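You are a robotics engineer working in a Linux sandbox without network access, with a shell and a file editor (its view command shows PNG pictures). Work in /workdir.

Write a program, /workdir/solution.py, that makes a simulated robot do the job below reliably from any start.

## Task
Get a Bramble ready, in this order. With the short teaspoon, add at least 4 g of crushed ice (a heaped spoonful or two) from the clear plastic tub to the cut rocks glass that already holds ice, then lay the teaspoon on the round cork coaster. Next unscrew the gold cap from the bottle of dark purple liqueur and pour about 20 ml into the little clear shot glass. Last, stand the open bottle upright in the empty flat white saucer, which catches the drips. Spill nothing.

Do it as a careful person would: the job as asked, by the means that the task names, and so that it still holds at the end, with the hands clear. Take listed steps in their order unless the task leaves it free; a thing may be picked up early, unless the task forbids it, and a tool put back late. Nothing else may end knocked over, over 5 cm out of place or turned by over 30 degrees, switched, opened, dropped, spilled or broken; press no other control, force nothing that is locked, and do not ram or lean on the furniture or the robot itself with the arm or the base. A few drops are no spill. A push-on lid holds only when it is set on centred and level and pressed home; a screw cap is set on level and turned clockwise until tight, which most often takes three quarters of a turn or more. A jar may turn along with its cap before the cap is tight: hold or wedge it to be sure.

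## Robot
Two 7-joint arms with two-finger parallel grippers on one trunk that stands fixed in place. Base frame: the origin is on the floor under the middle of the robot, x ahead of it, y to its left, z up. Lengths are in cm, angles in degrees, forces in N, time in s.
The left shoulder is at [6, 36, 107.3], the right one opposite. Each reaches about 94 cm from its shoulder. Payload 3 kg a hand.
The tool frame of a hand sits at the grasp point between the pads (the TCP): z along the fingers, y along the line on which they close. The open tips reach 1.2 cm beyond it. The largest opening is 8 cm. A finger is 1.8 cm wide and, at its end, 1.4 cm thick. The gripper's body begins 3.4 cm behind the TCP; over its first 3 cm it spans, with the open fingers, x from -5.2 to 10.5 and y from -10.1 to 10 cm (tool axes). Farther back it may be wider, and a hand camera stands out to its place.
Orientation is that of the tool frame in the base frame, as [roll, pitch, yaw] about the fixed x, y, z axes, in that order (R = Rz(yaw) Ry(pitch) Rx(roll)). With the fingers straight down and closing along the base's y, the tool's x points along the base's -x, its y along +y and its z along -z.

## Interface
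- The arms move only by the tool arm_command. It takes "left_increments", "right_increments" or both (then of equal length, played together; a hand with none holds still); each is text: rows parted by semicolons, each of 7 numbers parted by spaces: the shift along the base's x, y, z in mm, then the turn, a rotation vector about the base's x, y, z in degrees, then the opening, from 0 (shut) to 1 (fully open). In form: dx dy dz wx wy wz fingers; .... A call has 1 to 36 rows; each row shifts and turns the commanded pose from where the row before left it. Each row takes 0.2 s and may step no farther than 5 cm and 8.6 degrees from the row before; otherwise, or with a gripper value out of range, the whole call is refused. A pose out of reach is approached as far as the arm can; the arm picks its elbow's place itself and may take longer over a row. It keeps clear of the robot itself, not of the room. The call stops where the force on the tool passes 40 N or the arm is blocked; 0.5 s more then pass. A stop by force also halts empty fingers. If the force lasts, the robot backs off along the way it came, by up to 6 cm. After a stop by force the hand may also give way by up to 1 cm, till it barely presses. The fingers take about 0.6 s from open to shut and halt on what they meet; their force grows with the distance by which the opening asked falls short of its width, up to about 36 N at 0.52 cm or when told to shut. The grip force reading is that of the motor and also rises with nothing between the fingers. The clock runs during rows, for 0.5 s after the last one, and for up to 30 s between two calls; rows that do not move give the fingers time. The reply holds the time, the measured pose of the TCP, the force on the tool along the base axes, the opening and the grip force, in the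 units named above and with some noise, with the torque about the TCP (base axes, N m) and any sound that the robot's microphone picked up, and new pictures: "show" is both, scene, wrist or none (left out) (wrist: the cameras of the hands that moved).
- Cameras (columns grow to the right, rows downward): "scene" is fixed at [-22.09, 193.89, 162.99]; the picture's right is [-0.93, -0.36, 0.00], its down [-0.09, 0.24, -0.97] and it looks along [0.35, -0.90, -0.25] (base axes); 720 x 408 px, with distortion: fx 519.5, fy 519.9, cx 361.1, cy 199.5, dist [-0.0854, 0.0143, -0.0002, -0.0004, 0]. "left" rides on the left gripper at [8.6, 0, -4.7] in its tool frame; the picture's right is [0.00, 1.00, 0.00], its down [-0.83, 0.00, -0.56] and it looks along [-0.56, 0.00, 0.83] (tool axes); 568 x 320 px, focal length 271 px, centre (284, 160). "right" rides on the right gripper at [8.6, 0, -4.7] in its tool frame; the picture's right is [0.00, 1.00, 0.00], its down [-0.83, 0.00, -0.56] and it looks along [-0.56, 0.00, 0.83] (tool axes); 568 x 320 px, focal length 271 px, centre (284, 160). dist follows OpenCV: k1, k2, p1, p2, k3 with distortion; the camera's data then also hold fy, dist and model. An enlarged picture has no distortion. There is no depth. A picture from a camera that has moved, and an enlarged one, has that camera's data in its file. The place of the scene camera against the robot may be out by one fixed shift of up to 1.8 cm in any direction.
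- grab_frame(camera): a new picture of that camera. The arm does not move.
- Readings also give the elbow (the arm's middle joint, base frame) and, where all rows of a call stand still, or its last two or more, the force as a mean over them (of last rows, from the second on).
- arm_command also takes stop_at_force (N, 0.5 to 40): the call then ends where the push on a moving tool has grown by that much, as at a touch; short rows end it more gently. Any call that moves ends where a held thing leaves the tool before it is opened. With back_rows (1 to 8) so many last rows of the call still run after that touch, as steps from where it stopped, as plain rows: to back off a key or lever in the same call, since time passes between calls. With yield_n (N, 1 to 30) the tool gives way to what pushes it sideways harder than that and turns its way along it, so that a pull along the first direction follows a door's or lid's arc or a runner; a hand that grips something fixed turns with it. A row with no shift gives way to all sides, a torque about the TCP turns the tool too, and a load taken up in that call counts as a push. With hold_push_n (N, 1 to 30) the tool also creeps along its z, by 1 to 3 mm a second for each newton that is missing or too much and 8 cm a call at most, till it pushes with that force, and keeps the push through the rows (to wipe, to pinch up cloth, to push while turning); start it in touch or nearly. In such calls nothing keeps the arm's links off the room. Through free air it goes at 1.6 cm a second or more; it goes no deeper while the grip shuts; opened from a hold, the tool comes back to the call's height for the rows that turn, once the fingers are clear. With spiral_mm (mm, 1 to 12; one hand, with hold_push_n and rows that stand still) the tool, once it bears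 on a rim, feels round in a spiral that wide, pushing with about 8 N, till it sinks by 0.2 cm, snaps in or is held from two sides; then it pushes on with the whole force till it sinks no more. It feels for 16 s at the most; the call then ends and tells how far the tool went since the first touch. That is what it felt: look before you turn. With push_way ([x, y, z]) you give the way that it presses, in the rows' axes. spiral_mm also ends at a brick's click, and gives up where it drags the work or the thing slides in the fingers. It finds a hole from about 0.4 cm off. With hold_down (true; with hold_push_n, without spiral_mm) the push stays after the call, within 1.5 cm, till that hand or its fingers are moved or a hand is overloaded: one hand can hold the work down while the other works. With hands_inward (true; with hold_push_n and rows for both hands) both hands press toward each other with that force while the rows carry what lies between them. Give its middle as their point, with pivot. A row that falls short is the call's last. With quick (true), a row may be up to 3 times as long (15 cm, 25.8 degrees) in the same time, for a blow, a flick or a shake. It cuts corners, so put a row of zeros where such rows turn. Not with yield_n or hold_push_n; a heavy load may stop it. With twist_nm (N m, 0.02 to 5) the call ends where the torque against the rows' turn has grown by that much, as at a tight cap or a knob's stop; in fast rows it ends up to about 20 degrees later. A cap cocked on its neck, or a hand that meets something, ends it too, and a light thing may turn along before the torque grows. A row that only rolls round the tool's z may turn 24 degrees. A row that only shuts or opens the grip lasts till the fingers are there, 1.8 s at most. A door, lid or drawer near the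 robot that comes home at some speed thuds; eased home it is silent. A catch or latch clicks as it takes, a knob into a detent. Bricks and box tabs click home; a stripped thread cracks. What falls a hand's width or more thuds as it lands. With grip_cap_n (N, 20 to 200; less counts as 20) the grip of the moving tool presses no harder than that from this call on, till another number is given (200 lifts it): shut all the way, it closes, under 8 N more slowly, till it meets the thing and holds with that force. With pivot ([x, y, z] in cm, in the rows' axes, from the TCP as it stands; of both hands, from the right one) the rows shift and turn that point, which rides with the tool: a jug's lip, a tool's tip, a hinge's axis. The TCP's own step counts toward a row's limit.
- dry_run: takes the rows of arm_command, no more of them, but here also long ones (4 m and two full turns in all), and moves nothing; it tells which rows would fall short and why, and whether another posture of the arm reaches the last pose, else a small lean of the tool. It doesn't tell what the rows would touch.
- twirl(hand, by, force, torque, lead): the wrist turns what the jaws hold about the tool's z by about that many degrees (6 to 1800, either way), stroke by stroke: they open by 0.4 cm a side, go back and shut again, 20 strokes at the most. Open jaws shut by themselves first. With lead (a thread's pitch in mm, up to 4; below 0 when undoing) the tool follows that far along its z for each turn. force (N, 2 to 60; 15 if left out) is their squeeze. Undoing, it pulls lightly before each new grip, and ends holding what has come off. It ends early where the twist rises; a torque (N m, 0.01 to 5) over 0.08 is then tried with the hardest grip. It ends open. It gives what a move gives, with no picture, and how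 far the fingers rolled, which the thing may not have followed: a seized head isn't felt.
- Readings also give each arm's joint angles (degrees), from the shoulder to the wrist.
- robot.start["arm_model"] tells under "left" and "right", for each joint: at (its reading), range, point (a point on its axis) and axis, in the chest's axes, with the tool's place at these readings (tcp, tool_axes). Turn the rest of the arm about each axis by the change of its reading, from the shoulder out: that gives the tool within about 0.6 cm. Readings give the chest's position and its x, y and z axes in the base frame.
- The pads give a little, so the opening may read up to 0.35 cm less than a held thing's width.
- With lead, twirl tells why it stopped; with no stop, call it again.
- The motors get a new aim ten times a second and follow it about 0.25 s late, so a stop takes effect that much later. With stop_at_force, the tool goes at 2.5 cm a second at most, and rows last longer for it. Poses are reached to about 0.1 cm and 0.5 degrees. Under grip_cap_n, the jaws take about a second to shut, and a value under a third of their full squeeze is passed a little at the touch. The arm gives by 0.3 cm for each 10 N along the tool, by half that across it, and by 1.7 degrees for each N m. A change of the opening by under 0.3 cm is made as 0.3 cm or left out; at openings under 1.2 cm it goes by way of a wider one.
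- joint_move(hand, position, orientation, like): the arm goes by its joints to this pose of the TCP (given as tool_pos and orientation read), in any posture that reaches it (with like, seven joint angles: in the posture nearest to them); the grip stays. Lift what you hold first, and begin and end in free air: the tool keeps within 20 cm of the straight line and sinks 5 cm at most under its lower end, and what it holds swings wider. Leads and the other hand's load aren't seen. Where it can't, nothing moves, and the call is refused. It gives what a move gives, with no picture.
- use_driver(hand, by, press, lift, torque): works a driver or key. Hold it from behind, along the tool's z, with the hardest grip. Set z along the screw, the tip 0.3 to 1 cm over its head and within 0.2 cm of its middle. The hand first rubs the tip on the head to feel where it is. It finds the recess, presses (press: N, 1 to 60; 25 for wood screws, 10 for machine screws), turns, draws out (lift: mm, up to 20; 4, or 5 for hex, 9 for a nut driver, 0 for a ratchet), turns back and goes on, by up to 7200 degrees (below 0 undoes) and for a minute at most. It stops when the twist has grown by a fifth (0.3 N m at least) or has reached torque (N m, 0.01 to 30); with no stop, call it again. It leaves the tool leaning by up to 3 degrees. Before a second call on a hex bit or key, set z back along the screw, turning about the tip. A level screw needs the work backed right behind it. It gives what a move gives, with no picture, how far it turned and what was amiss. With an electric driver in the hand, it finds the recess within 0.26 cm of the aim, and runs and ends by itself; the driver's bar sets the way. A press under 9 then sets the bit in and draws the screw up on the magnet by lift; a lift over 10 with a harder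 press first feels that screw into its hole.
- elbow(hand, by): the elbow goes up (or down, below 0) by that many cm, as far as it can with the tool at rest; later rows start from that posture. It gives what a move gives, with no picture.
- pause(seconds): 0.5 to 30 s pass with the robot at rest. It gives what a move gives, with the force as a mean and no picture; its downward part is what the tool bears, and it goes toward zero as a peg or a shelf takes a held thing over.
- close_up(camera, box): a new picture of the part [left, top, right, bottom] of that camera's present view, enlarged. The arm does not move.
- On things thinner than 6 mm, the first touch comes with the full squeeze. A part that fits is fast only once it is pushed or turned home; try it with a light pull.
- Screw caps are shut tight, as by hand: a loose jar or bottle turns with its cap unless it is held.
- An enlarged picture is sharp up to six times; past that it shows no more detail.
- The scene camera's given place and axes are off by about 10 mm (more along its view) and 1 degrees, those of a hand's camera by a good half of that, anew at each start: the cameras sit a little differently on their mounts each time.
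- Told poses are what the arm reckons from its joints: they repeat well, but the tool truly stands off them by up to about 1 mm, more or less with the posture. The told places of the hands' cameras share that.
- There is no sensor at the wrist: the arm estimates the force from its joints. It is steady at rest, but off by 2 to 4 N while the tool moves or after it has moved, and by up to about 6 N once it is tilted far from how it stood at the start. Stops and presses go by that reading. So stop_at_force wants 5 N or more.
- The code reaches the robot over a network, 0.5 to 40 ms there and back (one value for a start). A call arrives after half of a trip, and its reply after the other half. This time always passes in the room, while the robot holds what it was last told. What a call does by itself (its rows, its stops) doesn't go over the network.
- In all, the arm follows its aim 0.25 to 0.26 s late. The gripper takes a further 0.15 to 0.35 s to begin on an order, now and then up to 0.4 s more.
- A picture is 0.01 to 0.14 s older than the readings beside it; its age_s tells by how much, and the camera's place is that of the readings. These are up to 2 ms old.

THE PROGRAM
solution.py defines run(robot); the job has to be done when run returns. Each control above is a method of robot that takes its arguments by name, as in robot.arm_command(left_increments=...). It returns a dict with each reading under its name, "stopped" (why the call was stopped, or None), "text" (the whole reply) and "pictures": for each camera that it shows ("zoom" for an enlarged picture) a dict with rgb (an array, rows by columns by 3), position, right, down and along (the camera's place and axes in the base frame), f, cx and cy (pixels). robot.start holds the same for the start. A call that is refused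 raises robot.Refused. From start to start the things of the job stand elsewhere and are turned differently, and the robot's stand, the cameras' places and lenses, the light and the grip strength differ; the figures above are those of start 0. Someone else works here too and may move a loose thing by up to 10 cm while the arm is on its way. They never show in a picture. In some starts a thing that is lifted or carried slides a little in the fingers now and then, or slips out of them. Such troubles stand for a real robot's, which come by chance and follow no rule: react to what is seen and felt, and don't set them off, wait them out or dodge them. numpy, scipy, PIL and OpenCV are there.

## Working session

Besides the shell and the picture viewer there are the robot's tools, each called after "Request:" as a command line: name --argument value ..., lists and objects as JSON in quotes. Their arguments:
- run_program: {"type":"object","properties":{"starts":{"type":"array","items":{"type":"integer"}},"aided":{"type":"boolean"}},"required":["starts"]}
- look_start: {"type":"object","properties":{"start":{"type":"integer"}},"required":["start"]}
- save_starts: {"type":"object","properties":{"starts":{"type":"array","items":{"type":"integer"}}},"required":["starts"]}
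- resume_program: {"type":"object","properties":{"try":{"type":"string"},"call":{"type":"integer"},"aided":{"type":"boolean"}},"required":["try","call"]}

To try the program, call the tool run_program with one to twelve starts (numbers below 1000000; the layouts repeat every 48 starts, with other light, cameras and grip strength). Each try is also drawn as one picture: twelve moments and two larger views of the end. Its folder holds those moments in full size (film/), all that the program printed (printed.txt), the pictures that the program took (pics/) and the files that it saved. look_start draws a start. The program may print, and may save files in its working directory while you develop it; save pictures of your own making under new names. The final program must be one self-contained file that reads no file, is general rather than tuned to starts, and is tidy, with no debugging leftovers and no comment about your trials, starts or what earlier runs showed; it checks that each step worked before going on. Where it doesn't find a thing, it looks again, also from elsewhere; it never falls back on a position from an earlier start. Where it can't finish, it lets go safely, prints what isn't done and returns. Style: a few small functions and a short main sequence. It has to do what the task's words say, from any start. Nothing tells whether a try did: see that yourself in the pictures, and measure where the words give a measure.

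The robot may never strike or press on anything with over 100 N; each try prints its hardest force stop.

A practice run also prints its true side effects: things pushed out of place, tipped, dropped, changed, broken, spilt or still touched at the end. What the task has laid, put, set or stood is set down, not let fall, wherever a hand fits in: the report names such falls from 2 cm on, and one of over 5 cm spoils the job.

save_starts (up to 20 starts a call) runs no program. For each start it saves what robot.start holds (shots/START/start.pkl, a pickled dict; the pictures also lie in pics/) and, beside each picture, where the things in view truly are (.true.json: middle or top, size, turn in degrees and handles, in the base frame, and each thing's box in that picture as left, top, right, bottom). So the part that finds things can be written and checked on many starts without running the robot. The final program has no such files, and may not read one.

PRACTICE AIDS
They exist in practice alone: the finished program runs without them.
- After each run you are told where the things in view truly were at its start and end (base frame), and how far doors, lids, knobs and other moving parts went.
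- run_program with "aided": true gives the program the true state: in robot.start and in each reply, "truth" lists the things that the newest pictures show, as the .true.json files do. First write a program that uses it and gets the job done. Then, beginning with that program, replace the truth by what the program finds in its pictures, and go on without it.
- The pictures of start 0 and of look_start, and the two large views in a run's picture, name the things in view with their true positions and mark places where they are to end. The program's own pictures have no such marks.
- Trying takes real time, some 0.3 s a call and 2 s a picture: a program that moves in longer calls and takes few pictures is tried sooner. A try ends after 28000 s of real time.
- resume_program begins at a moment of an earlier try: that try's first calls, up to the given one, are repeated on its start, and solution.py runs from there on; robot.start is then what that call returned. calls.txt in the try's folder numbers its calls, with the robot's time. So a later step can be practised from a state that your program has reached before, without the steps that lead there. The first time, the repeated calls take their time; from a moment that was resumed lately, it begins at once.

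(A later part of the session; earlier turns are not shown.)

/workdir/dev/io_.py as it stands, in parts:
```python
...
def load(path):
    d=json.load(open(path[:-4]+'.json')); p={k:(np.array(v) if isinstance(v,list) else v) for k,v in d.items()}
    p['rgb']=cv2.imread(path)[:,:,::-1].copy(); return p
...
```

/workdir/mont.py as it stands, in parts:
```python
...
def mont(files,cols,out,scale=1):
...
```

```bash
cd /workdir && cat dev/p2_camera.py dev/p3_job.py
```

```text
# ---------------------------------------------------------------- pictures

class Picture:
    """A picture from a hand's camera, and the way from points in the room to its pixels."""

    def __init__(self, arm, data):
        self.arm, self.tool = arm, arm.pose[1]
        self.rgb, self.focal, self.middle = data["rgb"], data["f"], np.array([data["cx"], data["cy"]])
        self.told = np.array(data["position"]), np.array([data["right"], data["down"], data["along"]])

    def camera(self, error=None):
        """The camera's place and axes, corrected for how it truly sits on its mount."""
        error = self.arm.camera_error if error is None else error
        return self.told[0] + self.tool @ error[:3], self.told[1] @ spin(self.tool @ error[3:], 1.0).T

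    def pixels(self, points, error=None):
        position, axes = self.camera(error)
        seen = (points - position) @ axes.T
        return self.middle + self.focal * seen[..., :2] / np.maximum(seen[..., 2:], 0.1)

    def sample(self, points, image=None):
        """The colours at a grid of points; NaN outside the picture."""
        image = self.rgb.astype(np.float32) if image is None else image
        return cv2.remap(image, self.pixels(points).astype(np.float32), None, cv2.INTER_LINEAR, borderValue=(np.nan,) * 3)


def snapshot(arm):
    return Picture(arm, arm.bar.robot.grab_frame(camera=arm.name)["pictures"][arm.name])


def close_up(arm, point, radius):
    """An enlarged picture of a ball about the point, or None if the point is out of view."""
    lens = arm.bar.robot.start["pictures"][arm.name]
    position, axes = arm.pose
    seen = CAMERA_AXES @ (axes.T @ (point - position) - CAMERA_PLACE)
    size, scale = np.array(lens["rgb"].shape[1::-1]), lens["f"] / max(seen[2], 0.1)
    middle, reach = (lens["cx"], lens["cy"]) + scale * seen[:2], scale * radius
    if (middle < 0).any() or (middle > size).any():
        return None
    box = [*np.maximum(middle - reach, 0), *np.minimum(middle + reach, size - 1)]
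    return Picture(arm, arm.bar.robot.close_up(camera=arm.name, box=[int(side) for side in box])["pictures"]["zoom"])


def grid(centre, first, second, half_sizes, step):
    """Points on a plane, in rows along the first direction and columns along the second."""
    a, b = (np.arange(-round(half / step), round(half / step) + 1) * step for half in half_sizes)
    return centre + a[:, None, None] * first + b[None, :, None] * second


def clear_sight(bar, pose, point, name):
    line = np.linspace(point, pose[0] + pose[1] @ CAMERA_PLACE, 20)
    return gaps(np.column_stack([line, np.linspace(3, 0.5, 20)]), [b for b in bar.blocks([name]) if b[2][3] > 2]).min() > 0


def look_at(arm, point, name=None, headings=range(0, 360, 30), distances=(28, 38, 52), downs=(70, 50, 35)):
    """Bring the camera to where it has a free view of the point."""
    views = [view for view in product(distances, headings, downs) if clear_sight(arm.bar, view_pose(point, *view), point, name)]
    arm.reach([[view_pose(point, *view)] for view in views], [distance / 25 - down / 70 for distance, _, down in views])


# ---------------------------------------------------------------- picking and placing

def approach(arm, name, paths_for, dislike=0.0, skip=(), gently=False):
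    """Go to the start of the best path to a thing and look at it again, as it may have been moved.

    Returns the path's index and the path, fitted to where the thing is now.
    """
    for _ in range(4):
        expected = arm.bar.places[name]
        index = (arm.glide if gently else arm.reach)(paths_for(expected), dislike, skip)
        place = find(arm, name)
        if apart(place, expected) < 1.2 and swing(place[2], expected[2]) < 6:
            return index, paths_for(place)[index]
    raise Setback(f"the {name} does not stay in one place")


def close_on(arm, name, widths):
    arm.grip(0.0)
    if not widths[0] < arm.read("width") < widths[1]:
        arm.grip(min(1.0, widths[1] / 8 + 0.2))
        raise Setback(f"the fingers missed the {name}")


def set_down(arm, pose, opening):
    """Lower the load to this pose of the tool, feel for the touch, and let go."""
    arm.follow([raised(pose, 1.0)], pace=2.0)
    for force in (5, 8, 12):
        rows = int((arm.pose[0][2] - pose[0][2] + 0.7) / 0.12) + 1
        if not arm.play([(0, 0, -1.2, 0, 0, 0)] * rows, stop_at_force=force) or arm.pose[0][2] < pose[0][2] + 0.35:
            break
    else:
        raise Setback(f"something is in the way of the {arm.held}")
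    position, axes = arm.load_pose
    arm.bar.places[arm.held] = (position[0], position[1], bearing(axes[:, 0]))
    arm.held = None
    arm.grip(opening)


def put_aside(arm, places, dislike, opening):
    """Put the load down at the easiest of these places."""
    poses = [arm.carrying(over(place), spin(UP, place[2])) for place in places]
    set_down(arm, poses[arm.reach([[raised(pose, 12), pose] for pose in poses], dislike)], opening)
    arm.rise()


# ---------------------------------------------------------------- the ice

BOWL = np.array([4.65, 0.0, 1.2])

# Holds on the teaspoon: how far from its middle toward the bowl, the hand's turn and lean, and a cost.
WORKING_HOLDS = [(along, 0, lean, abs(along + 2.3) / 3 + abs(lean - 36) / 40) for along in (-2.3, -1.5, -3.2) for lean in (36, 25)]
SHIFTING_HOLDS = [(along, turn, lean, cost + abs(lean - 15) / 100) for along, cost in ((1.0, 3), (-2.3, 3), (-5, 3.3), (4.65, 3.6))
                  for turn in (0, 180) for lean in (-10, 0, 15, 30, 40)]

# A stroke through the ice: the bowl's advance, its height over the ice and its pitch.
STROKE = [(-3.5, 2.5, 40), (-1.5, -0.2, 40), (0, -1.0, 33), (0.6, -0.4, 25), (0.6, 2.0, 20)]


def spoon_grasp(place, hold):
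    along, turn, lean, _ = hold
    return over(place, 1.4 + abs(lean) / 130) + along * toward(place[2]), tool_axes(place[2] + turn, lean)


def bowl_at(arm, point, heading, pitch):
    return arm.carrying(point, spin(UP, heading) @ spin((0, 1, 0), pitch), BOWL)


def roomy_places(bar, near):
    """Places for the teaspoon at which its handle can be taken for scooping, the nearest first."""
    places = []
    for spot, yaw in product(bar.free_spots(near, 30, 2.5), near[2] + np.arange(0, 360, 20)):
        place, ends = (*spot[:2], yaw), [spot + side * 7 * toward(yaw) for side in (-1, 1)]
        spoon = np.array([(*point, 1.5) for point in np.linspace(*ends, 7)])
        hand = placed(HAND_BALLS, *spoon_grasp(place, WORKING_HOLDS[0]))
        if (min(bar.along_and_depth(end)[1] for end in ends) > 2.5 and gaps(spoon, bar.blocks()).min() > 1.5
                and gaps(hand, bar.blocks()).min() > 2.2):
            places.append(place)
    return places


def take_spoon(arm):
    """Take the teaspoon by its handle; where the hand has no room for that, first lay it elsewhere."""
    holds = WORKING_HOLDS + SHIFTING_HOLDS

    def grasps(place):
        return [[raised(pose, 13), pose] for pose in (spoon_grasp(place, hold) for hold in holds)]

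    for _ in range(3):
        arm.grip(0.4)
        index, (_, grasp) = approach(arm, "teaspoon", grasps, [hold[3] for hold in holds], skip=["teaspoon"])
        place, by_bowl = arm.bar.places["teaspoon"], holds[index][0] > 3
        arm.opening = 0.6 if by_bowl else 0.35
        arm.follow([raised(grasp, 8)])
        arm.follow([grasp], pace=0.5, stop_at_force=10)
        close_on(arm, "teaspoon", (2.2, 3.2) if by_bowl else (0.15, 1.3))
        arm.note_load("teaspoon", over(place), spin(UP, place[2]))
        arm.follow([raised(grasp, 13)], pace=2.0)
        if index < len(WORKING_HOLDS):
            return
        places = roomy_places(arm.bar, place)
        put_aside(arm, places, [apart(p, place) / 30 + swing(p[2], place[2]) / 400 for p in places], 0.6 if by_bowl else 0.35)
    raise Setback("there is no room to take the teaspoon's handle")


def scoop(arm, sites):
    """Fill the spoon at the best of the sites: points on the ice, in the tub's own axes."""
    options = list(product(sites, (0, 180), (0, -20, 20)))

    def strokes(tub):
        paths = []
        for site, way, slant in options:
            point, heading = over(tub) + spin(UP, tub[2]) @ site, tub[2] + way + slant
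            lifted = over(point + 0.6 * toward(heading), 13)
            paths.append([bowl_at(arm, over(point - 3.5 * toward(heading), 18), heading, 10),
                          bowl_at(arm, over(point - 3.5 * toward(heading), 13), heading, 40)]
                         + [bowl_at(arm, point + s * toward(heading) + z * UP, heading, pitch) for s, z, pitch in STROKE]
                         + [bowl_at(arm, lifted - 2 * UP, heading, 20), bowl_at(arm, lifted, heading, 0)])
        return paths

    index, path = approach(arm, "tub", strokes, [-site[2] / 2 + abs(slant) / 100 for site, _, slant in options])
    arm.follow(path[1:3], pace=2.0)
    arm.follow(path[3:-2], pace=0.5, stop_at_force=15)
    arm.follow(path[-2:], pace=1.0)
    return options[index][0]


def tip_into_glass(arm):
    turns = list(product(range(-240, 241, 30), range(-60, 61, 20)))

    def tips(glass):
        position, axes = arm.load_pose
        halfway, heading = over((position + axes @ BOWL + over(glass)) / 2, 13.5), bearing(axes[:, 0])
        return [[bowl_at(arm, halfway, heading + before / 2, 0)]
                + [bowl_at(arm, over(glass, height), heading + before + during * pitch / 78, pitch)
                   for height, pitch in ((13.5, 0), (12.7, 40), (12.7, 78))] for before, during in turns]

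    _, path = approach(arm, "rocks glass", tips, np.abs(turns).sum(1) / 900, gently=True)
    load = spoon_load(arm)
    arm.follow(path[1:], pace=1.5)
    arm.act("pause", seconds=0.7)
    arm.follow(path[2:0:-1])
    return load - spoon_load(arm)


def add_ice(bar):
    arm = bar.nearest_arm(bar.places["tub"])
    if not arm.held:
        arm.other.park()
        bar.sites = ice_sites(arm)
        take_spoon(arm)
    for _ in range(5):
        check_spoon(arm)
        taken = scoop(arm, bar.sites)
        bar.sites = [site - UP * (apart(site, taken) < 2.5) for site in bar.sites]
        bar.ice_added += tip_into_glass(arm)
        if bar.ice_added >= 7:
            return
    raise Setback("the spoon brings up too little ice")


def lay_spoon(bar):
    arm = bar.nearest_arm(bar.places["tub"])
    if not arm.held:
        take_spoon(arm)
    check_spoon(arm)

    def landings(coaster):
        poses = [arm.carrying(over(coaster, 0.5) - 0.6 * toward(h), spin(UP, h)) for h in range(0, 360, 20)]
        return [[raised(pose, 13), pose] for pose in poses]

    _, (above, landing) = approach(arm, "coaster", landings, skip=["coaster"])
    set_down(arm, landing, 0.35)
    arm.follow([above])
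    if apart(find(arm, "teaspoon"), bar.places["coaster"]) > 2.5:
        raise Setback("the teaspoon is not on the coaster")
    arm.park()


# ---------------------------------------------------------------- the liqueur

LIP = np.array([0.0, 0.0, 22.3])
CARRY_HEIGHT = 11.5


def bottle_arm(bar):
    holding = [arm for arm in bar.arms if arm.held == "bottle"]
    return holding[0] if holding else bar.nearest_arm(np.add(bar.places["bottle"], bar.places["saucer"]) / 2)


def upright(arm, point, heading):
    return arm.carrying(point, spin(UP, heading))


def take_bottle(arm):
    """Take the bottle round its body, from the side."""
    options = list(product(range(0, 360, 15), (9.3, 10.5)))

    def grasps(place):
        poses = [(over(place, height) - 0.3 * toward(h), tool_axes(h, 88)) for h, height in options]
        return [[(p - 8 * toward(h) + 8 * UP, axes), (p - 5 * toward(h), axes), (p, axes)]
                for (p, axes), (h, _) in zip(poses, options)]

    arm.other.park()
    arm.grip(1.0)
    index, path = approach(arm, "bottle", grasps, [(height - 9.3) / 4 for _, height in options], skip=["bottle"])
    arm.follow(path[:2], pace=2.5)
    arm.follow(path[2:], pace=0.5, stop_at_force=12)
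    close_on(arm, "bottle", (5.4, 6.3))
    place = arm.bar.places["bottle"]
    arm.note_load("bottle", over(place), spin(UP, options[index][0]))


def carry_bottle(arm, spots, dislike, skip=()):
    """Carry the bottle upright to above the easiest of these spots; returns the tool's pose down there."""
    position, axes = arm.load_pose
    heading, paths, costs = bearing(axes[:, 0]), [], []
    for (spot, cost), height, turn, early in product(zip(spots, dislike), (3.5, 7.5, CARRY_HEIGHT), range(-160, 161, 20), (0, 0.6)):
        paths.append([upright(arm, over(position, height), heading + early * turn),
                      upright(arm, over(spot, height), heading + turn), upright(arm, over(spot, 0.5), heading + turn)])
        costs.append(cost + height / 30 + abs(turn) / 400 + early / 3)
    return raised(paths[arm.glide(paths, costs, skip)][2], -0.5)


def uncap(bar):
    holder = bottle_arm(bar)
    helper = holder.other
    if not holder.held:
        take_bottle(holder)
    here = holder.load_pose[0]
    spots = [spot for spot in bar.free_spots(here, 60, 5) if apart(spot, helper.shoulder) < 64]
    spots = sorted(spots, key=lambda spot: apart(spot, here))[:30:3]
    spots.append(over((holder.shoulder + helper.shoulder) / 2 + (45, 0, 0)))
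    station = carry_bottle(holder, spots, [*np.linspace(0, 0.6, len(spots) - 1), 3])
    holder.follow([raised(station, 0.4)], pace=1.5)

    def twists(top):
        return [[(top + 9 * UP, tool_axes(h, 0)), (top - 0.5 * UP, tool_axes(h, 0))] for h in range(0, 360, 30)]

    helper.grip(0.7)
    top = holder.load_pose[0] + 22.6 * UP
    others = holder.balls()[0, :-len(LOAD_BALLS["bottle"])]
    index = helper.reach(twists(top), others=others)
    top = find_cap(helper)
    helper.follow(twists(top)[index][:1])
    helper.follow(twists(top)[index][1:], pace=0.5, stop_at_force=10)
    for _ in range(3):
        outcome = helper.act("twirl", hand=helper.name, by=-720, force=30, torque=1.5, lead=-3)
        if 2.5 < helper.read("width") < 3.25:
            break
    else:
        raise Setback(f"the cap does not come off: {outcome}")
    helper.opening = 0.0
    helper.note_load("cap", helper.pose[0] - 1.5 * UP, spin(UP, bearing(helper.pose[1][:, 0])))
    helper.follow([raised(helper.pose, 4)], pace=0.6, stop_at_force=12)
    bar.uncapped = True


def put_cap_away(bar):
    arm = next((arm for arm in bar.arms if arm.held == "cap"), None)
    if arm:
        spots = [s for s in bar.free_spots(arm.pose[0], 45, 4) if apart(s, bar.places["shot glass"]) > 12]
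        places = [(*spot[:2], bearing(arm.shoulder - spot) + turn) for spot in spots for turn in (0, 60, -60)]
        put_aside(arm, places, [(apart(place, arm.shoulder) + apart(place, arm.pose[0])) / 40 for place in places], 0.6)
        arm.park()


def pouring_pose(arm, glass, way, tilt, lift=0.0):
    """The tool's pose for a way to pour: the neck's heading, the hand's turn from it, and spare height."""
    heading, turn, spare = way
    sine, cosine = np.sin(np.radians(tilt)), np.cos(np.radians(tilt))
    lip = over(glass, max(8.4, 2.4 + 22.3 * cosine + 3 * sine) + spare + lift) - toward(heading) * (1 + max(0, 60 - tilt) / 5)
    return arm.carrying(lip, spin(toward(heading + 90), tilt) @ spin(UP, heading + turn), LIP)


def plan_pour(holder, glass):
    """A way to pour for which the other hand's camera can see the glass: the way, its path and that view."""
    watcher, centre = holder.other, over(glass, 3.5)
    position, axes = holder.load_pose
    ways = list(product(range(0, 360, 15), range(-45, 46, 15), (0, 1.5)))
    paths = [[upright(holder, over(position, CARRY_HEIGHT), bearing(axes[:, 0]))]
             + [pouring_pose(holder, glass, way, tilt, lift) for tilt, lift in ((0, 9), (30, 5), (60, 1), (75, 0), (95, 0))]
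             for way in ways]
    across = bearing(watcher.shoulder - holder.shoulder)
    dislike = np.array([abs(turn) / 100 + lift / 4 + swing(heading, across) / 250 for heading, turn, lift in ways])
    views = [view for view in product((22, 30, 42), range(0, 360, 15), (15, 25, 35))
             if clear_sight(holder.bar, view_pose(centre, *view), centre, "shot glass")]
    for plan in holder.straight_way(paths, dislike):
        heading = ways[plan[0]][0]
        awkward = [abs(swing(way, heading) - 100) / 100 + distance / 60 + down / 60 + (np.inf if swing(way, heading) < 50 else 0)
                   for distance, way, down in views]
        look = watcher.plan([[view_pose(centre, *view)] for view in views], awkward, others=holder.balls(plan[1][-3:]).reshape(-1, 4))
        if look:
            return ways[plan[0]], paths[plan[0]], view_pose(centre, *views[look[0]])
    raise Setback("there is no room to pour")


def pour(bar):
    holder = bottle_arm(bar)
    watcher = holder.other
    if not holder.held:
        take_bottle(holder)
    glass = find(watcher, "shot glass")
    watcher.park()
    way, path, view = plan_pour(holder, glass)
    holder.follow(path[:4] + [pouring_pose(holder, glass, way, 70)], pace=2.0)
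    watcher.reach([[view]])
    trickle(holder, watcher, glass, way)
    holder.follow([pouring_pose(holder, glass, way, 70)], pace=2.0)
    watcher.park()
    holder.follow(path[3:0:-1], pace=2.0)


def stand_bottle(bar):
    holder = bottle_arm(bar)
    if not holder.held:
        take_bottle(holder)
    saucer = bar.places["saucer"]
    landing = carry_bottle(holder, [saucer], [0], skip=["saucer"])
    moved = over(find(holder.other, "saucer")) - over(saucer)
    holder.follow([(holder.pose[0] + moved, landing[1])], pace=2.0)
    set_down(holder, (landing[0] + moved + 0.6 * UP, landing[1]), 1.0)
    position, axes = holder.pose
    holder.follow([(position - 6 * toward(bearing(axes[:, 2])), axes)], pace=1.5)
    holder.follow([raised((position - 8 * toward(bearing(axes[:, 2])), axes), 8)])
    if apart(find(holder, "bottle"), bar.places["saucer"]) > 2.5:
        raise Setback("the bottle is not in the saucer")
    for arm in bar.arms:
        arm.park()


STEPS = [survey, add_ice, lay_spoon, uncap, put_cap_away, pour, stand_bottle]


def run(robot):
    bar = Bar(robot)
    bar.ice_added = 0
    for step in STEPS:
        print('==', step.__name__, bar.reading["time"])
        step(bar)
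```

```bash
cd /workdir && cat dev/stub.py dev/stub_vision.py dev/devrun.py dev/trace.py dev/io_.py; cat mockall.sh last.sh mont.py
```

```text
import json as _json, pickle as _pickle
NAMES={'teaspoon':'teaspoon','ice tub':'tub','cut rocks glass':'rocks glass','spare coaster':'coaster','blackberry liqueur bottle':'bottle','shot glass':'shot glass','lemon slice dish':'saucer','lid':'cap'}
TRUTH={}; SEEN=set(); TAG=['']; SHOTS=[]
class Spy:
    def __init__(s,robot):
        s.robot=robot; s.start=robot.start; s.Refused=robot.Refused; s.note(robot.start); s.last=robot.start
    def note(s,r):
        SEEN.clear()
        for t in r.get('truth',[]):
            n=NAMES.get(t['name'])
            if n:
                old=TRUTH.get(n); SEEN.add(n)
                held=[a for a in BAR[0].arms if a.held==n] if BAR else []
                if old and not held and apart(old['centre'],t['centre'])>.6 and n!='cap': print('  ** MOVED',n,old['centre'],'->',t['centre'],t['yaw'],t['tilt'],'t',s.last.get('time'),'hands',s.last['left_tool_pos'],s.last['right_tool_pos'])
                TRUTH[n]=t
    def __getattr__(s,name):
        def call(**k):
            r=getattr(s.robot,name)(**k)
            if 'time' in r: s.last=r
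            s.note(r)
            if r.get('stopped') and VERBOSE[0]: print('  stop:',name,r['stopped'][:110])
            for key in r:
                if 'sound' in key or 'heard' in key: print('  SOUND',r[key])
            if name in('grab_frame','close_up'):
                pic=list(r['pictures'].values())[0]; a=[a for a in BAR[0].arms if a.name==k['camera']][0]
                who=[f.name for f in _tb.extract_stack()][-6:-2]
                SHOTS.append(dict(pic={**pic,'rgb':cv2.imencode('.png',pic['rgb'])[1]},kind=name,hand=a.name,pose=a.pose,width=float(a.read('width')),held=a.held,hold=a.hold,other=(a.other.pose,a.other.held,a.other.hold),tag=TAG[0],who=who,truth=dict(TRUTH),seen=set(SEEN),places=dict(BAR[0].places),edge=BAR[0].edge,time=s.last['time'],error=a.camera_error.copy()))
            if name=='arm_command' and BAR:
                for a in BAR[0].arms:
                    if a.held in SEEN and a.held!='cap':
                        p,A=a.load_pose; c=p+A@[0,0,SHAPES[a.held][3]/2]; e=A.T@(np.array(TRUTH[a.held]['centre'])-c); tilt=TRUTH[a.held]['tilt']-np.degrees(np.arccos(min(1,A[2,2])))
                        key=(a.held,); last=DRIFT.get(key,(np.zeros(3),0))
                        if np.linalg.norm(e-last[0])>.3 or abs(tilt-last[1])>2.5: print('  ~~ in hand',a.held,'off',e,'tilt off %.0f'%tilt,'t',r['time'],'w',a.read('width'),'z %.1f'%(p[2]-90)); DRIFT[key]=(e,tilt)
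            return r
        return call
BAR=[]; DRIFT={}
def true_place(n):
    t=TRUTH[n]; return (t['centre'][0],t['centre'][1],t['yaw'] if n in('tub','teaspoon') else 0)
def dump():
    _pickle.dump(SHOTS,open('shots.pkl','wb'))


def survey(bar):
    t=true_place('tub'); h=(t[2]%180)-90
    bar.places={'tub':t}; bar.edge=(*(over(t)-24*toward(h))[:2],h); bar.fence(-40,82)
    bar.clutter.append(('unknown',(*bar.spot(0,20)[:2],h),(20,200,0,23)))
    for arm,views in zip(bar.arms,(((-8,30),(10,-5),(28,-35)),((28,35),(48,0),(68,-30)))):
        for along,turn in views:
            TAG[0]='survey'
            try: look_at(arm,bar.spot(along,14),headings=[h+turn],distances=(44,56,70),downs=(62,50,40)); snapshot(arm)
            except Setback as e: print('no view',along,e)
        arm.park()
    bar.clutter.pop()
    bar.places={n:true_place(n) for n in TRUTH if n!='cap'}; print(bar.places)
def find(arm,name):
    bar=arm.bar; TAG[0]='find '+name; size=SHAPES[name]
    c=over(bar.places[name],size[3]/2)
    pic=close_up(arm,c,max(size[0],size[3]/2)+3)
    if pic is None or name not in SEEN or arm.pose[0][2]>128:
        free=arm.other if arm.held else arm
        look_at(free,c,name); close_up(free,c,max(size[0],size[3]/2)+3)
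    bar.places[name]=true_place(name); return bar.places[name]
def ice_sites(arm):
    bar=arm.bar; tub=bar.places['tub']; TAG[0]='relief'
    look_at(arm,over(tub,4),'tub',distances=(26,32),downs=(80,70))
    A=close_up(arm,over(tub,5),11); p,R=arm.pose
    arm.follow([(p+5*R[:,1],R)]); B=close_up(arm,over(tub,5),11)
    tub=bar.places['tub']=true_place('tub')
    zs=np.arange(1,8,.2); S=[]
    for z in zs:
        a,b=[np.nan_to_num(P.sample(grid(over(tub,z),toward(tub[2]),toward(tub[2]+90),(8,5.5),.1)).mean(2)) for P in(A,B)]
        a,b=[x-cv2.GaussianBlur(x,(0,0),4) for x in(a,b)]
        m=lambda x:cv2.GaussianBlur(x,(0,0),7)
        S.append(m(a*b)/np.sqrt(m(a*a)*m(b*b)+1))
    H=zs[np.array(S).argmax(0)]
    print(H[10:-9:10,15:-14:10].T)
    return [np.array([x,y,np.median(H[80+10*x-10:80+10*x+11,55+10*y-8:55+10*y+9])]) for x in(-4,-3,-2,0,2,3,4) for y in(-2,0,2)]
def check_spoon(arm):
    TAG[0]='check spoon'; snapshot(arm)
_L=[0]
def spoon_load(arm):
    TAG[0]='load'; _L[0]^=1
    if not _L[0]: snapshot(arm)
    return 4*_L[0]
def find_cap(arm):
    TAG[0]='cap'; close_up(arm,arm.other.load_pose[0]+22.6*UP,4)
    return np.array(TRUTH['cap']['centre'])+UP
def trickle(holder,watcher,glass,way):
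    TAG[0]='lip'; close_up(watcher,over(glass,6),9)
    TAG[0]='level'
    ref=close_up(watcher,over(glass,4.5),6.5); sight=over(glass,2.5)-ref.camera()[0]
    plane=grid(over(glass,3),UP,toward(bearing(sight)+90),(3.5,1.0),.04); slope=-sight[2]/np.hypot(*sight[:2])
    before=ref.sample(plane).mean(2)
    def ml():
        now=close_up(watcher,over(glass,4.5),6.5).sample(plane).mean(2)
        e=np.median(((now+5)/(before+5)<.55).sum(0))*.04; d=max(0,e-3.4*.96*slope)
        return e,np.pi*d*(1.6+.065*d)**2
    def step(a,b):
        p,q=[pouring_pose(holder,glass,way,t) for t in(a,b)]
        holder.play([np.r_[10*(q[0]-p[0]),Rotation.from_matrix(q[1]@p[1].T).as_rotvec(degrees=True)]])
    holder.follow([pouring_pose(holder,glass,way,76)],pace=1); tilt=76; last=0
    for k in range(90):
        e,v=ml(); A=holder.load_pose[1]
        print('tilt %.2f read %.2f t %.1f dark %.2f ml %.1f'%(tilt,np.degrees(np.arccos(A[2,2])),holder.bar.reading['time'],e,v))
        if v+(v-last)*.7>19: break
        d=.5 if e<.1 else .15 if v-last<1 else 0
        step(tilt,tilt+d); tilt+=d; last=v
    step(tilt,tilt-5); holder.act('pause',seconds=1); print('final',ml())


def run(robot):
    robot=Spy(robot); bar=Bar(robot); BAR.append(bar); bar.ice_added=0
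    try:
        for step in STEPS:
            print('==',step.__name__,bar.reading['time'],'real %.0f'%(_time.time()-T0)); step(bar)
        print('== done',bar.reading['time'],'real %.0f'%(_time.time()-T0))
    except Exception as e:
        print('FAILED',repr(e),[f'{f.name}:{f.lineno}' for f in _tb.extract_tb(e.__traceback__)])
    dump()
T0=_time.time()


import time as _time, traceback as _tb
VERBOSE=[True]
np.set_printoptions(precision=1,suppress=True,linewidth=200)
_plan=Arm.plan; _strain=Arm.strain; _LOG=[]
def _ease(self,q,blocks,others):
    balls = self.balls(q); body = balls[:, :6 + len(HAND_BALLS)]
    room = gaps(balls, blocks).min(1); floor=(body[..., 2] - body[..., 3]).min(1) - COUNTER
    d=np.linalg.norm(balls[:,:,None,:3]-others[:,:3],axis=-1)-balls[...,3:]-others[:,3]
    play = np.minimum(q - self.linkage.low, self.linkage.high - q).min(1)
    j = self.linkage.forward(q)[3]
    return np.stack([room,floor,d.min((1,2)),play,10*np.sqrt(np.abs(np.linalg.eigvalsh(j @ j.transpose(0, 2, 1))[:, 0]))],1)
def _strain2(self,q,blocks,others):
    r=_strain(self,q,blocks,others); _LOG.append((q,blocks,others,r)); return r
def _plan2(self,paths,*a,**k):
    _LOG.clear(); t=_time.process_time(); r=_plan(self,paths,*a,**k)
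    who=[f.name for f in _tb.extract_stack() if f.name not in('reach','glide','straight_way','approach','_plan2')][-1]
    if VERBOSE[0] and (who!='rise' or r is None):
        if r is None:
            print('  plan FAILED',who,self.name,len(paths),self.read('joint angles'))
            for q,b,o,x in _LOG[-4:]:
                e=_ease(self,q,b,o); print('     n',len(q),'finite',np.isfinite(x).sum(),'bad',(e<[.3,.3,.96,3.6,.36]).sum(0),'e.g.',q[0],e[0])
        else:
            e=_ease(self,r[1],*_LOG[-1][1:3])
            print('  plan',who,self.name,'%d/%d'%(r[0],len(paths)),'end',paths[r[0]][-1][0],'q',r[1][-1].round(),'ease',e.min(0),'cpu %.1f'%(_time.process_time()-t))
    return r
Arm.plan=_plan2; Arm.strain=_strain2

_can=Arm.can_follow
def _can2(self,path):
    r=_can(self,path)
    if not r and VERBOSE[0]: print('  DRY RUN says no:',self.bar.robot.dry_run(**self.increments(self.legs(path)))['text'][:300])
    return r
Arm.can_follow=_can2
import json,cv2,numpy as np,glob,pickle
def load(path):
    d=json.load(open(path[:-4]+'.json')); p={k:(np.array(v) if isinstance(v,list) else v) for k,v in d.items()}
    p['rgb']=cv2.imread(path)[:,:,::-1].copy(); return p
def project(pic, P):
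    d = np.asarray(P, float) - pic['position']
    z = d @ pic['along']
    return np.stack([pic['cx'] + pic['f']*(d@pic['right'])/z, pic['cy'] + pic['f']*(d@pic['down'])/z], -1)
def things(s):
    th={}
    for c in ['scene','left','right']:
        for t in json.load(open(f'/workdir/shots/{s}/pics/000_{c}.true.json'))['things']: th[t['name']]=t
    return th
def start(s): return pickle.load(open(f'/workdir/shots/{s}/start.pkl','rb'))
export OMP_NUM_THREADS=1 OPENBLAS_NUM_THREADS=1
python3 dev/mock.py $@ $(seq 0 15) > /tmp/ma.txt & python3 dev/mock.py $@ $(seq 16 31) > /tmp/mb.txt; wait; cat /tmp/ma.txt /tmp/mb.txt > /tmp/mall.txt; grep -E "^[0-9]+ (ok|FAIL)" /tmp/mall.txt
ls -d runs/* | sort | tail -${1:-1}
import cv2,numpy as np,sys
def mont(files,cols,out,scale=1):
    ims=[cv2.imread(f) if isinstance(f,str) else f for f in files]
    h=max(i.shape[0] for i in ims);w=max(i.shape[1] for i in ims)
    rows=(len(ims)+cols-1)//cols
    M=np.zeros((rows*h,cols*w,3),np.uint8)
    for k,i in enumerate(ims):
        M[k//cols*h:k//cols*h+i.shape[0],k%cols*w:k%cols*w+i.shape[1]]=i
    if scale!=1: M=cv2.resize(M,None,fx=scale,fy=scale,interpolation=cv2.INTER_AREA if scale<1 else cv2.INTER_CUBIC)
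    cv2.imwrite(out,M)
if __name__=='__main__':
    mont(sys.argv[4:],int(sys.argv[2]),sys.argv[1],float(sys.argv[3]))
```

```bash
cd /workdir && ls runs/013_start0 runs/013_start0/pics | head -80; cat runs/013_start0/printed.txt | cut -c1-200 | grep -v "~~" | head -120
```

```text
runs/013_start0:
calls.txt
film
film.png
pics
printed.txt
shots.pkl
solution.py

runs/013_start0/pics:
000_left.json
000_left.png
000_right.json
000_right.png
000_scene.json
000_scene.png
015_zoom.json
015_zoom.png
017_zoom.json
017_zoom.png
026_zoom.json
026_zoom.png
032_left.json
032_left.png
039_zoom.json
039_zoom.png
047_zoom.json
047_zoom.png
052_left.json
052_left.png
053_left.json
053_left.png
060_zoom.json
060_zoom.png
068_zoom.json
068_zoom.png
073_left.json
073_left.png
074_left.json
074_left.png
081_zoom.json
081_zoom.png
087_zoom.json
087_zoom.png
102_zoom.json
102_zoom.png
115_zoom.json
115_zoom.png
140_zoom.json
140_zoom.png
153_zoom.json
153_zoom.png
154_zoom.json
154_zoom.png
156_zoom.json
156_zoom.png
158_zoom.json
158_zoom.png
160_zoom.json
160_zoom.png
162_zoom.json
162_zoom.png
164_zoom.json
164_zoom.png
166_zoom.json
166_zoom.png
168_zoom.json
168_zoom.png
170_zoom.json
170_zoom.png
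172_zoom.json
172_zoom.png
174_zoom.json
174_zoom.png
176_zoom.json
176_zoom.png
179_zoom.json
179_zoom.png
181_zoom.json
181_zoom.png
== survey 0.0 real 0
  plan FAILED look_at left 0 [ 18.1 -13.9   8.1  93.3   2.  100.4  26.3]
no view -8 the left arm has no clear way
  plan FAILED look_at left 0 [ 18.1 -13.9   8.1  93.3   2.  100.4  26.3]
no view 10 the left arm has no clear way
  plan FAILED look_at left 0 [ 18.1 -13.9   8.1  93.3   2.  100.4  26.3]
no view 28 the left arm has no clear way
  plan park left 0/3 end [ 40.4  60.1 132. ] q [-24. -22.  -8. 104.  -3.  97.   3.] ease [18.4 42.7 51.3 69.7  4.4] cpu 0.1
  plan FAILED look_at right 0 [  7.1 -24.5   8.5 100.8   3.6 103.4  15.6]
no view 28 the right arm has no clear way
  plan FAILED look_at right 0 [  7.1 -24.5   8.5 100.8   3.6 103.4  15.6]
no view 48 the right arm has no clear way
  plan FAILED look_at right 0 [  7.1 -24.5   8.5 100.8   3.6 103.4  15.6]
no view 68 the right arm has no clear way
  plan park right 0/3 end [ 40.4 -60.1 132. ] q [-24. -22.  -8. 104.  -3.  97.   3.] ease [18.4 42.7 56.9 69.7  4.4] cpu 0.0
{'teaspoon': (56.4, 19.3, 16.0), 'tub': (72.0, 25.0, 90.0), 'rocks glass': (71.7, 3.7, 0), 'coaster': (56.6, 33.9, 0), 'bottle': (73.4, -16.3, 0), 'shot glass': (61.2, -12.6, 0), 'saucer': (56.8, -30.
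== add_ice 8.1 real 7
  plan park right 0/3 end [ 40.4 -60.1 132. ] q [-23. -22.  -9. 104.  -3.  97.   3.] ease [34.3 42.7 57.  69.7  4.4] cpu 0.0
  plan look_at left 4/48 end [ 73.2  27.  112.6] q [ 1. 29.  3. 70. 14. 89. 63.] ease [ 7.1 24.9 60.6 54.4  2.7] cpu 0.5
[[4.  4.8 5.4 5.6 5.4 4.8 4.4 3.8 3.4 3.  3.  2.8 2.6 1.6 1.2]
 [4.2 4.6 5.4 5.6 5.4 4.8 4.2 3.6 3.2 3.  2.8 2.8 2.  1.4 1.4]
 [4.  4.4 5.  5.4 5.  4.6 4.  3.4 3.2 2.8 2.6 1.8 1.4 1.4 1.4]
 [3.8 4.  4.8 5.  4.8 4.4 3.8 3.4 3.  2.8 2.4 1.6 1.4 1.4 1.4]
 [3.6 4.  4.4 4.8 4.6 4.2 3.6 3.2 2.8 2.4 1.6 1.4 1.4 1.4 1.4]
 [3.2 3.8 4.4 4.6 4.4 4.  3.6 3.2 2.6 1.6 1.4 1.4 1.4 1.4 1.4]
 [3.  3.6 4.2 4.6 4.4 3.8 3.2 2.8 2.  1.6 1.4 1.4 1.4 1.4 1.4]
 [2.8 3.4 4.  4.4 4.4 3.4 3.  2.4 1.8 1.6 1.4 1.4 1.4 1.4 1.4]
 [2.8 3.2 3.8 4.2 4.  3.4 2.8 2.  1.6 1.4 1.4 1.4 1.4 1.2 1.2]]
  plan take_spoon left 0/46 end [54.2 18.7 91.7] q [ 11.   5.   7. 142. -85.  20. -67.] ease [ 6.   2.1 51.  29.2  2.2] cpu 0.4
  plan scoop left 9/126 end [ 71.9  27.4 103.6] q [ 17.  25. -23.  95.  48.  73.  67.] ease [ 0.9 10.7 55.1 25.6  3. ] cpu 0.2
  plan tip_into_glass left 57/119 end [ 72.2   4.5 109.7] q [ 58.  35. -33.  78. -26.  67.  91.] ease [ 0.9 14.  41.2 28.2  2.5] cpu 0.1
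  plan scoop left 9/126 end [ 71.9  27.4 103.6] q [ 17.  25. -22.  95.  48.  73.  67.] ease [ 0.5  9.7 55.  25.6  3. ] cpu 0.3
  plan tip_into_glass left 57/119 end [ 72.2   4.5 109.7] q [ 58.  34. -32.  78. -26.  67.  91.] ease [ 0.9 14.  41.2 27.9  2.5] cpu 0.1
== lay_spoon 92.5 real 130
  plan lay_spoon left 14/18 end [56.  36.8 92.3] q [-11.   8.   1. 135.  50.  50.  53.] ease [ 6.   2.7 58.5 38.7  4.6] cpu 0.2
  stop: arm_command stopped in row 11 (left hand): the force on the tool changed by as much as was asked; the commanded pose now l
  plan park left 0/3 end [ 40.4  60.1 132. ] q [-24. -22.  -8. 104.  -3.  97.   3.] ease [35.  42.7 57.  69.7  4.4] cpu 0.1
== uncap 111.9 real 157
  plan park left 0/3 end [ 40.4  60.1 132. ] q [-24. -22.  -8. 104.  -3.  97.   3.] ease [35.  42.7 57.  69.7  4.4] cpu 0.0
  plan take_bottle right 8/48 end [ 73.2 -16.6  99.3] q [  0.  28.   5. 112. 116.  65.  34.] ease [ 1.8  3.9 59.  48.5  5. ] cpu 0.2
  plan carry_bottle right 118/1122 end [56.8  1.5 99.7] q [  6.  15.  23. 132. 141.  57.  16.] ease [ 1.7  3.8 53.  22.6  4.6] cpu 1.1
  plan uncap left 2/12 end [ 57.1   1.7 112.5] q [ 37.  10.  -3.  98.   1.  72. -86.] ease [14.1 26.   4.6 75.1  3.2] cpu 0.1
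  stop: twirl it has come off its thread and is still held
== put_cap_away 167.0 real 284
  plan put_aside left 64/240 end [53.  19.7 91.5] q [ 19.   6.   0. 137.   0.  37.  60.] ease [ 6.   5.   6.4 36.6  4.2] cpu 0.6
  stop: arm_command stopped in row 12 (left hand): the force on the tool changed by as much as was asked; the commanded pose now l
  plan park left 0/3 end [ 40.4  60.1 132. ] q [-24. -22.  -8. 104.  -3.  97.   3.] ease [35.1 42.7 53.3 69.7  4.4] cpu 0.0
== pour 183.5 real 330
  plan look_at left 21/106 end [ 62.6 -11.8 113.6] q [  41.   37.    2.   55.   -8.   85. -107.] ease [16.4 26.7  4.7 49.5  1.8] cpu 0.7
  plan park left 0/3 end [ 40.4  60.1 132. ] q [-24. -22.  -8. 104.  -3.  97.   3.] ease [35.1 42.7 53.3 69.7  4.4] cpu 0.1
  plan plan_pour right 105/336 end [ 64.8 -26.1 101.3] q [ 24.  12. -14. 113.  -5.  56.  89.] ease [ 1.7  4.4 50.7 22.   4.2] cpu 0.6
  plan plan_pour left 42/180 end [ 68.5  -5.3 104.4] q [  20.   56.    9.   40.   28.   97. -109.] ease [ 1.9 11.5  8.9 33.7  0.9] cpu 0.8
  plan pour left 0/1 end [ 68.5  -5.3 104.4] q [  20.   56.    9.   40.   28.   97. -109.] ease [ 1.9 11.5  8.8 33.7  0.9] cpu 0.0
tilt 76.00 read 76.00 t 209.9 dark 0.00 ml 0.0
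tilt 76.50 read 76.60 t 210.6 dark 0.00 ml 0.0
tilt 77.00 read 77.00 t 211.3 dark 0.00 ml 0.0
tilt 77.50 read 77.60 t 212.1 dark 0.00 ml 0.0
tilt 78.00 read 78.00 t 212.8 dark 0.00 ml 0.0
tilt 78.50 read 78.40 t 213.6 dark 0.00 ml 0.0
tilt 79.00 read 79.00 t 214.3 dark 0.00 ml 0.0
tilt 79.50 read 79.70 t 215.0 dark 0.00 ml 0.0
tilt 80.00 read 80.00 t 215.8 dark 0.00 ml 0.0
tilt 80.50 read 80.40 t 216.5 dark 0.00 ml 0.0
tilt 81.00 read 81.20 t 217.3 dark 0.00 ml 0.0
tilt 81.50 read 81.60 t 218.0 dark 0.00 ml 0.0
tilt 82.00 read 82.00 t 218.8 dark 0.00 ml 0.0
tilt 82.50 read 82.50 t 219.5 dark 0.00 ml 0.0
tilt 83.00 read 82.90 t 220.2 dark 0.00 ml 0.0
tilt 83.50 read 83.60 t 221.0 dark 0.00 ml 0.0
tilt 84.00 read 84.00 t 221.7 dark 0.00 ml 0.0
tilt 84.50 read 84.40 t 222.4 dark 0.00 ml 0.0
tilt 85.00 read 85.10 t 223.2 dark 0.00 ml 0.0
tilt 85.50 read 85.50 t 223.9 dark 0.00 ml 0.0
tilt 86.00 read 85.90 t 224.7 dark 0.00 ml 0.0
tilt 86.50 read 86.30 t 225.4 dark 0.00 ml 0.0
tilt 87.00 read 87.30 t 226.2 dark 0.00 ml 0.0
tilt 87.50 read 87.70 t 226.9 dark 1.12 ml 0.0
tilt 87.65 read 87.70 t 227.6 dark 1.92 ml 2.1
tilt 87.65 read 87.70 t 228.4 dark 2.36 ml 6.0
tilt 87.65 read 87.70 t 229.1 dark 2.36 ml 6.0
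tilt 87.80 read 87.70 t 229.9 dark 2.76 ml 9.7
tilt 87.80 read 87.70 t 230.6 dark 3.12 ml 13.2
tilt 87.80 read 87.70 t 231.3 dark 3.04 ml 12.4
tilt 87.95 read 88.20 t 232.1 dark 3.04 ml 12.4
tilt 88.10 read 88.10 t 232.8 dark 3.52 ml 17.3
final (np.float64(2.64), np.float64(8.519869745251208))
  plan park left 0/3 end [ 40.4  60.1 132. ] q [-31. -21.  -3. 104.  -1.  97.   1.] ease [35.1 42.7 56.8 69.7  4.4] cpu 0.0
== stand_bottle 245.7 real 658
  plan carry_bottle right 12/102 end [ 56.7 -30.3  99.7] q [-11.   9.  -5. 140.  97.  85.  30.] ease [ 2.2  4.3 60.6 33.   4.5] cpu 0.2
  plan look_at left 31/108 end [ 52.5 -22.7 109.7] q [40. 30. 15. 77. -6. 61. -5.] ease [14.7 21.2  3.1 69.3  3. ] cpu 0.7
  stop: arm_command stopped in row 13 (right hand): the force on the tool changed by as much as was asked; the commanded pose now 
  plan park left 0/3 end [ 40.4  60.1 132. ] q [-24. -22.  -8. 104.  -3.  97.   3.] ease [35.1 42.7 61.6 69.7  4.4] cpu 0.1
  plan park right 0/3 end [ 40.4 -60.1 132. ] q [-18. -22. -12. 104.  -5.  97.   5.] ease [31.5 42.6 57.8 69.8  4.4] cpu 0.1
== done 275.2 real 700
```

View /workdir/start0/pics/000_scene.png

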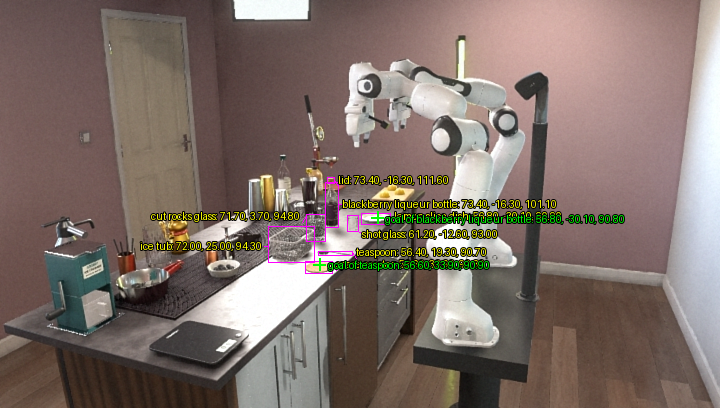

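```bash
cd /workdir && ls runs/013_start0/pics | grep png | tail -32 | tr '\n' ' '; python3 - <<'E'
import pickle,cv2,numpy as np
from mont import mont
S=pickle.load(open('runs/013_start0/shots.pkl','rb'))
print(len(S),[(i,s['tag']) for i,s in enumerate(S)])
ims=[cv2.imdecode(s['pic']['rgb'],1)[:,:,::-1][::-1,::-1] for s in S]
lev=[i for i,s in enumerate(S) if s['tag']=='level']
sel=[lev[0]]+lev[-11:]
mont([np.ascontiguousarray(ims[i][:,120:450]) for i in sel],4,'v/a.png')
oth=[i for i,s in enumerate(S) if s['tag']!='level']
mont([np.ascontiguousarray(ims[i]) for i in oth],4,'v/b.png',.7)
E
```

```text
162_zoom.png 164_zoom.png 166_zoom.png 168_zoom.png 170_zoom.png 172_zoom.png 174_zoom.png 176_zoom.png 179_zoom.png 181_zoom.png 183_zoom.png 185_zoom.png 187_zoom.png 189_zoom.png 191_zoom.png 193_zoom.png 195_zoom.png 197_zoom.png 199_zoom.png 201_zoom.png 203_zoom.png 205_zoom.png 207_zoom.png 209_zoom.png 212_zoom.png 214_zoom.png 216_zoom.png 218_zoom.png 220_zoom.png 223_zoom.png 237_zoom.png 245_zoom.png 54 [(0, 'relief'), (1, 'relief'), (2, 'find teaspoon'), (3, 'check spoon'), (4, 'find tub'), (5, 'find rocks glass'), (6, 'load'), (7, 'check spoon'), (8, 'find tub'), (9, 'find rocks glass'), (10, 'load'), (11, 'check spoon'), (12, 'find coaster'), (13, 'find teaspoon'), (14, 'find bottle'), (15, 'cap'), (16, 'find shot glass'), (17, 'lip'), (18, 'level'), (19, 'level'), (20, 'level'), (21, 'level'), (22, 'level'), (23, 'level'), (24, 'level'), (25, 'level'), (26, 'level'), (27, 'level'), (28, 'level'), (29, 'level'), (30, 'level'), (31, 'level'), (32, 'level'), (33, 'level'), (34, 'level'), (35, 'level'), (36, 'level'), (37, 'level'), (38, 'level'), (39, 'level'), (40, 'level'), (41, 'level'), (42, 'level'), (43, 'level'), (44, 'level'), (45, 'level'), (46, 'level'),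 (47, 'level'), (48, 'level'), (49, 'level'), (50, 'level'), (51, 'level'), (52, 'find saucer'), (53, 'find bottle')]
```

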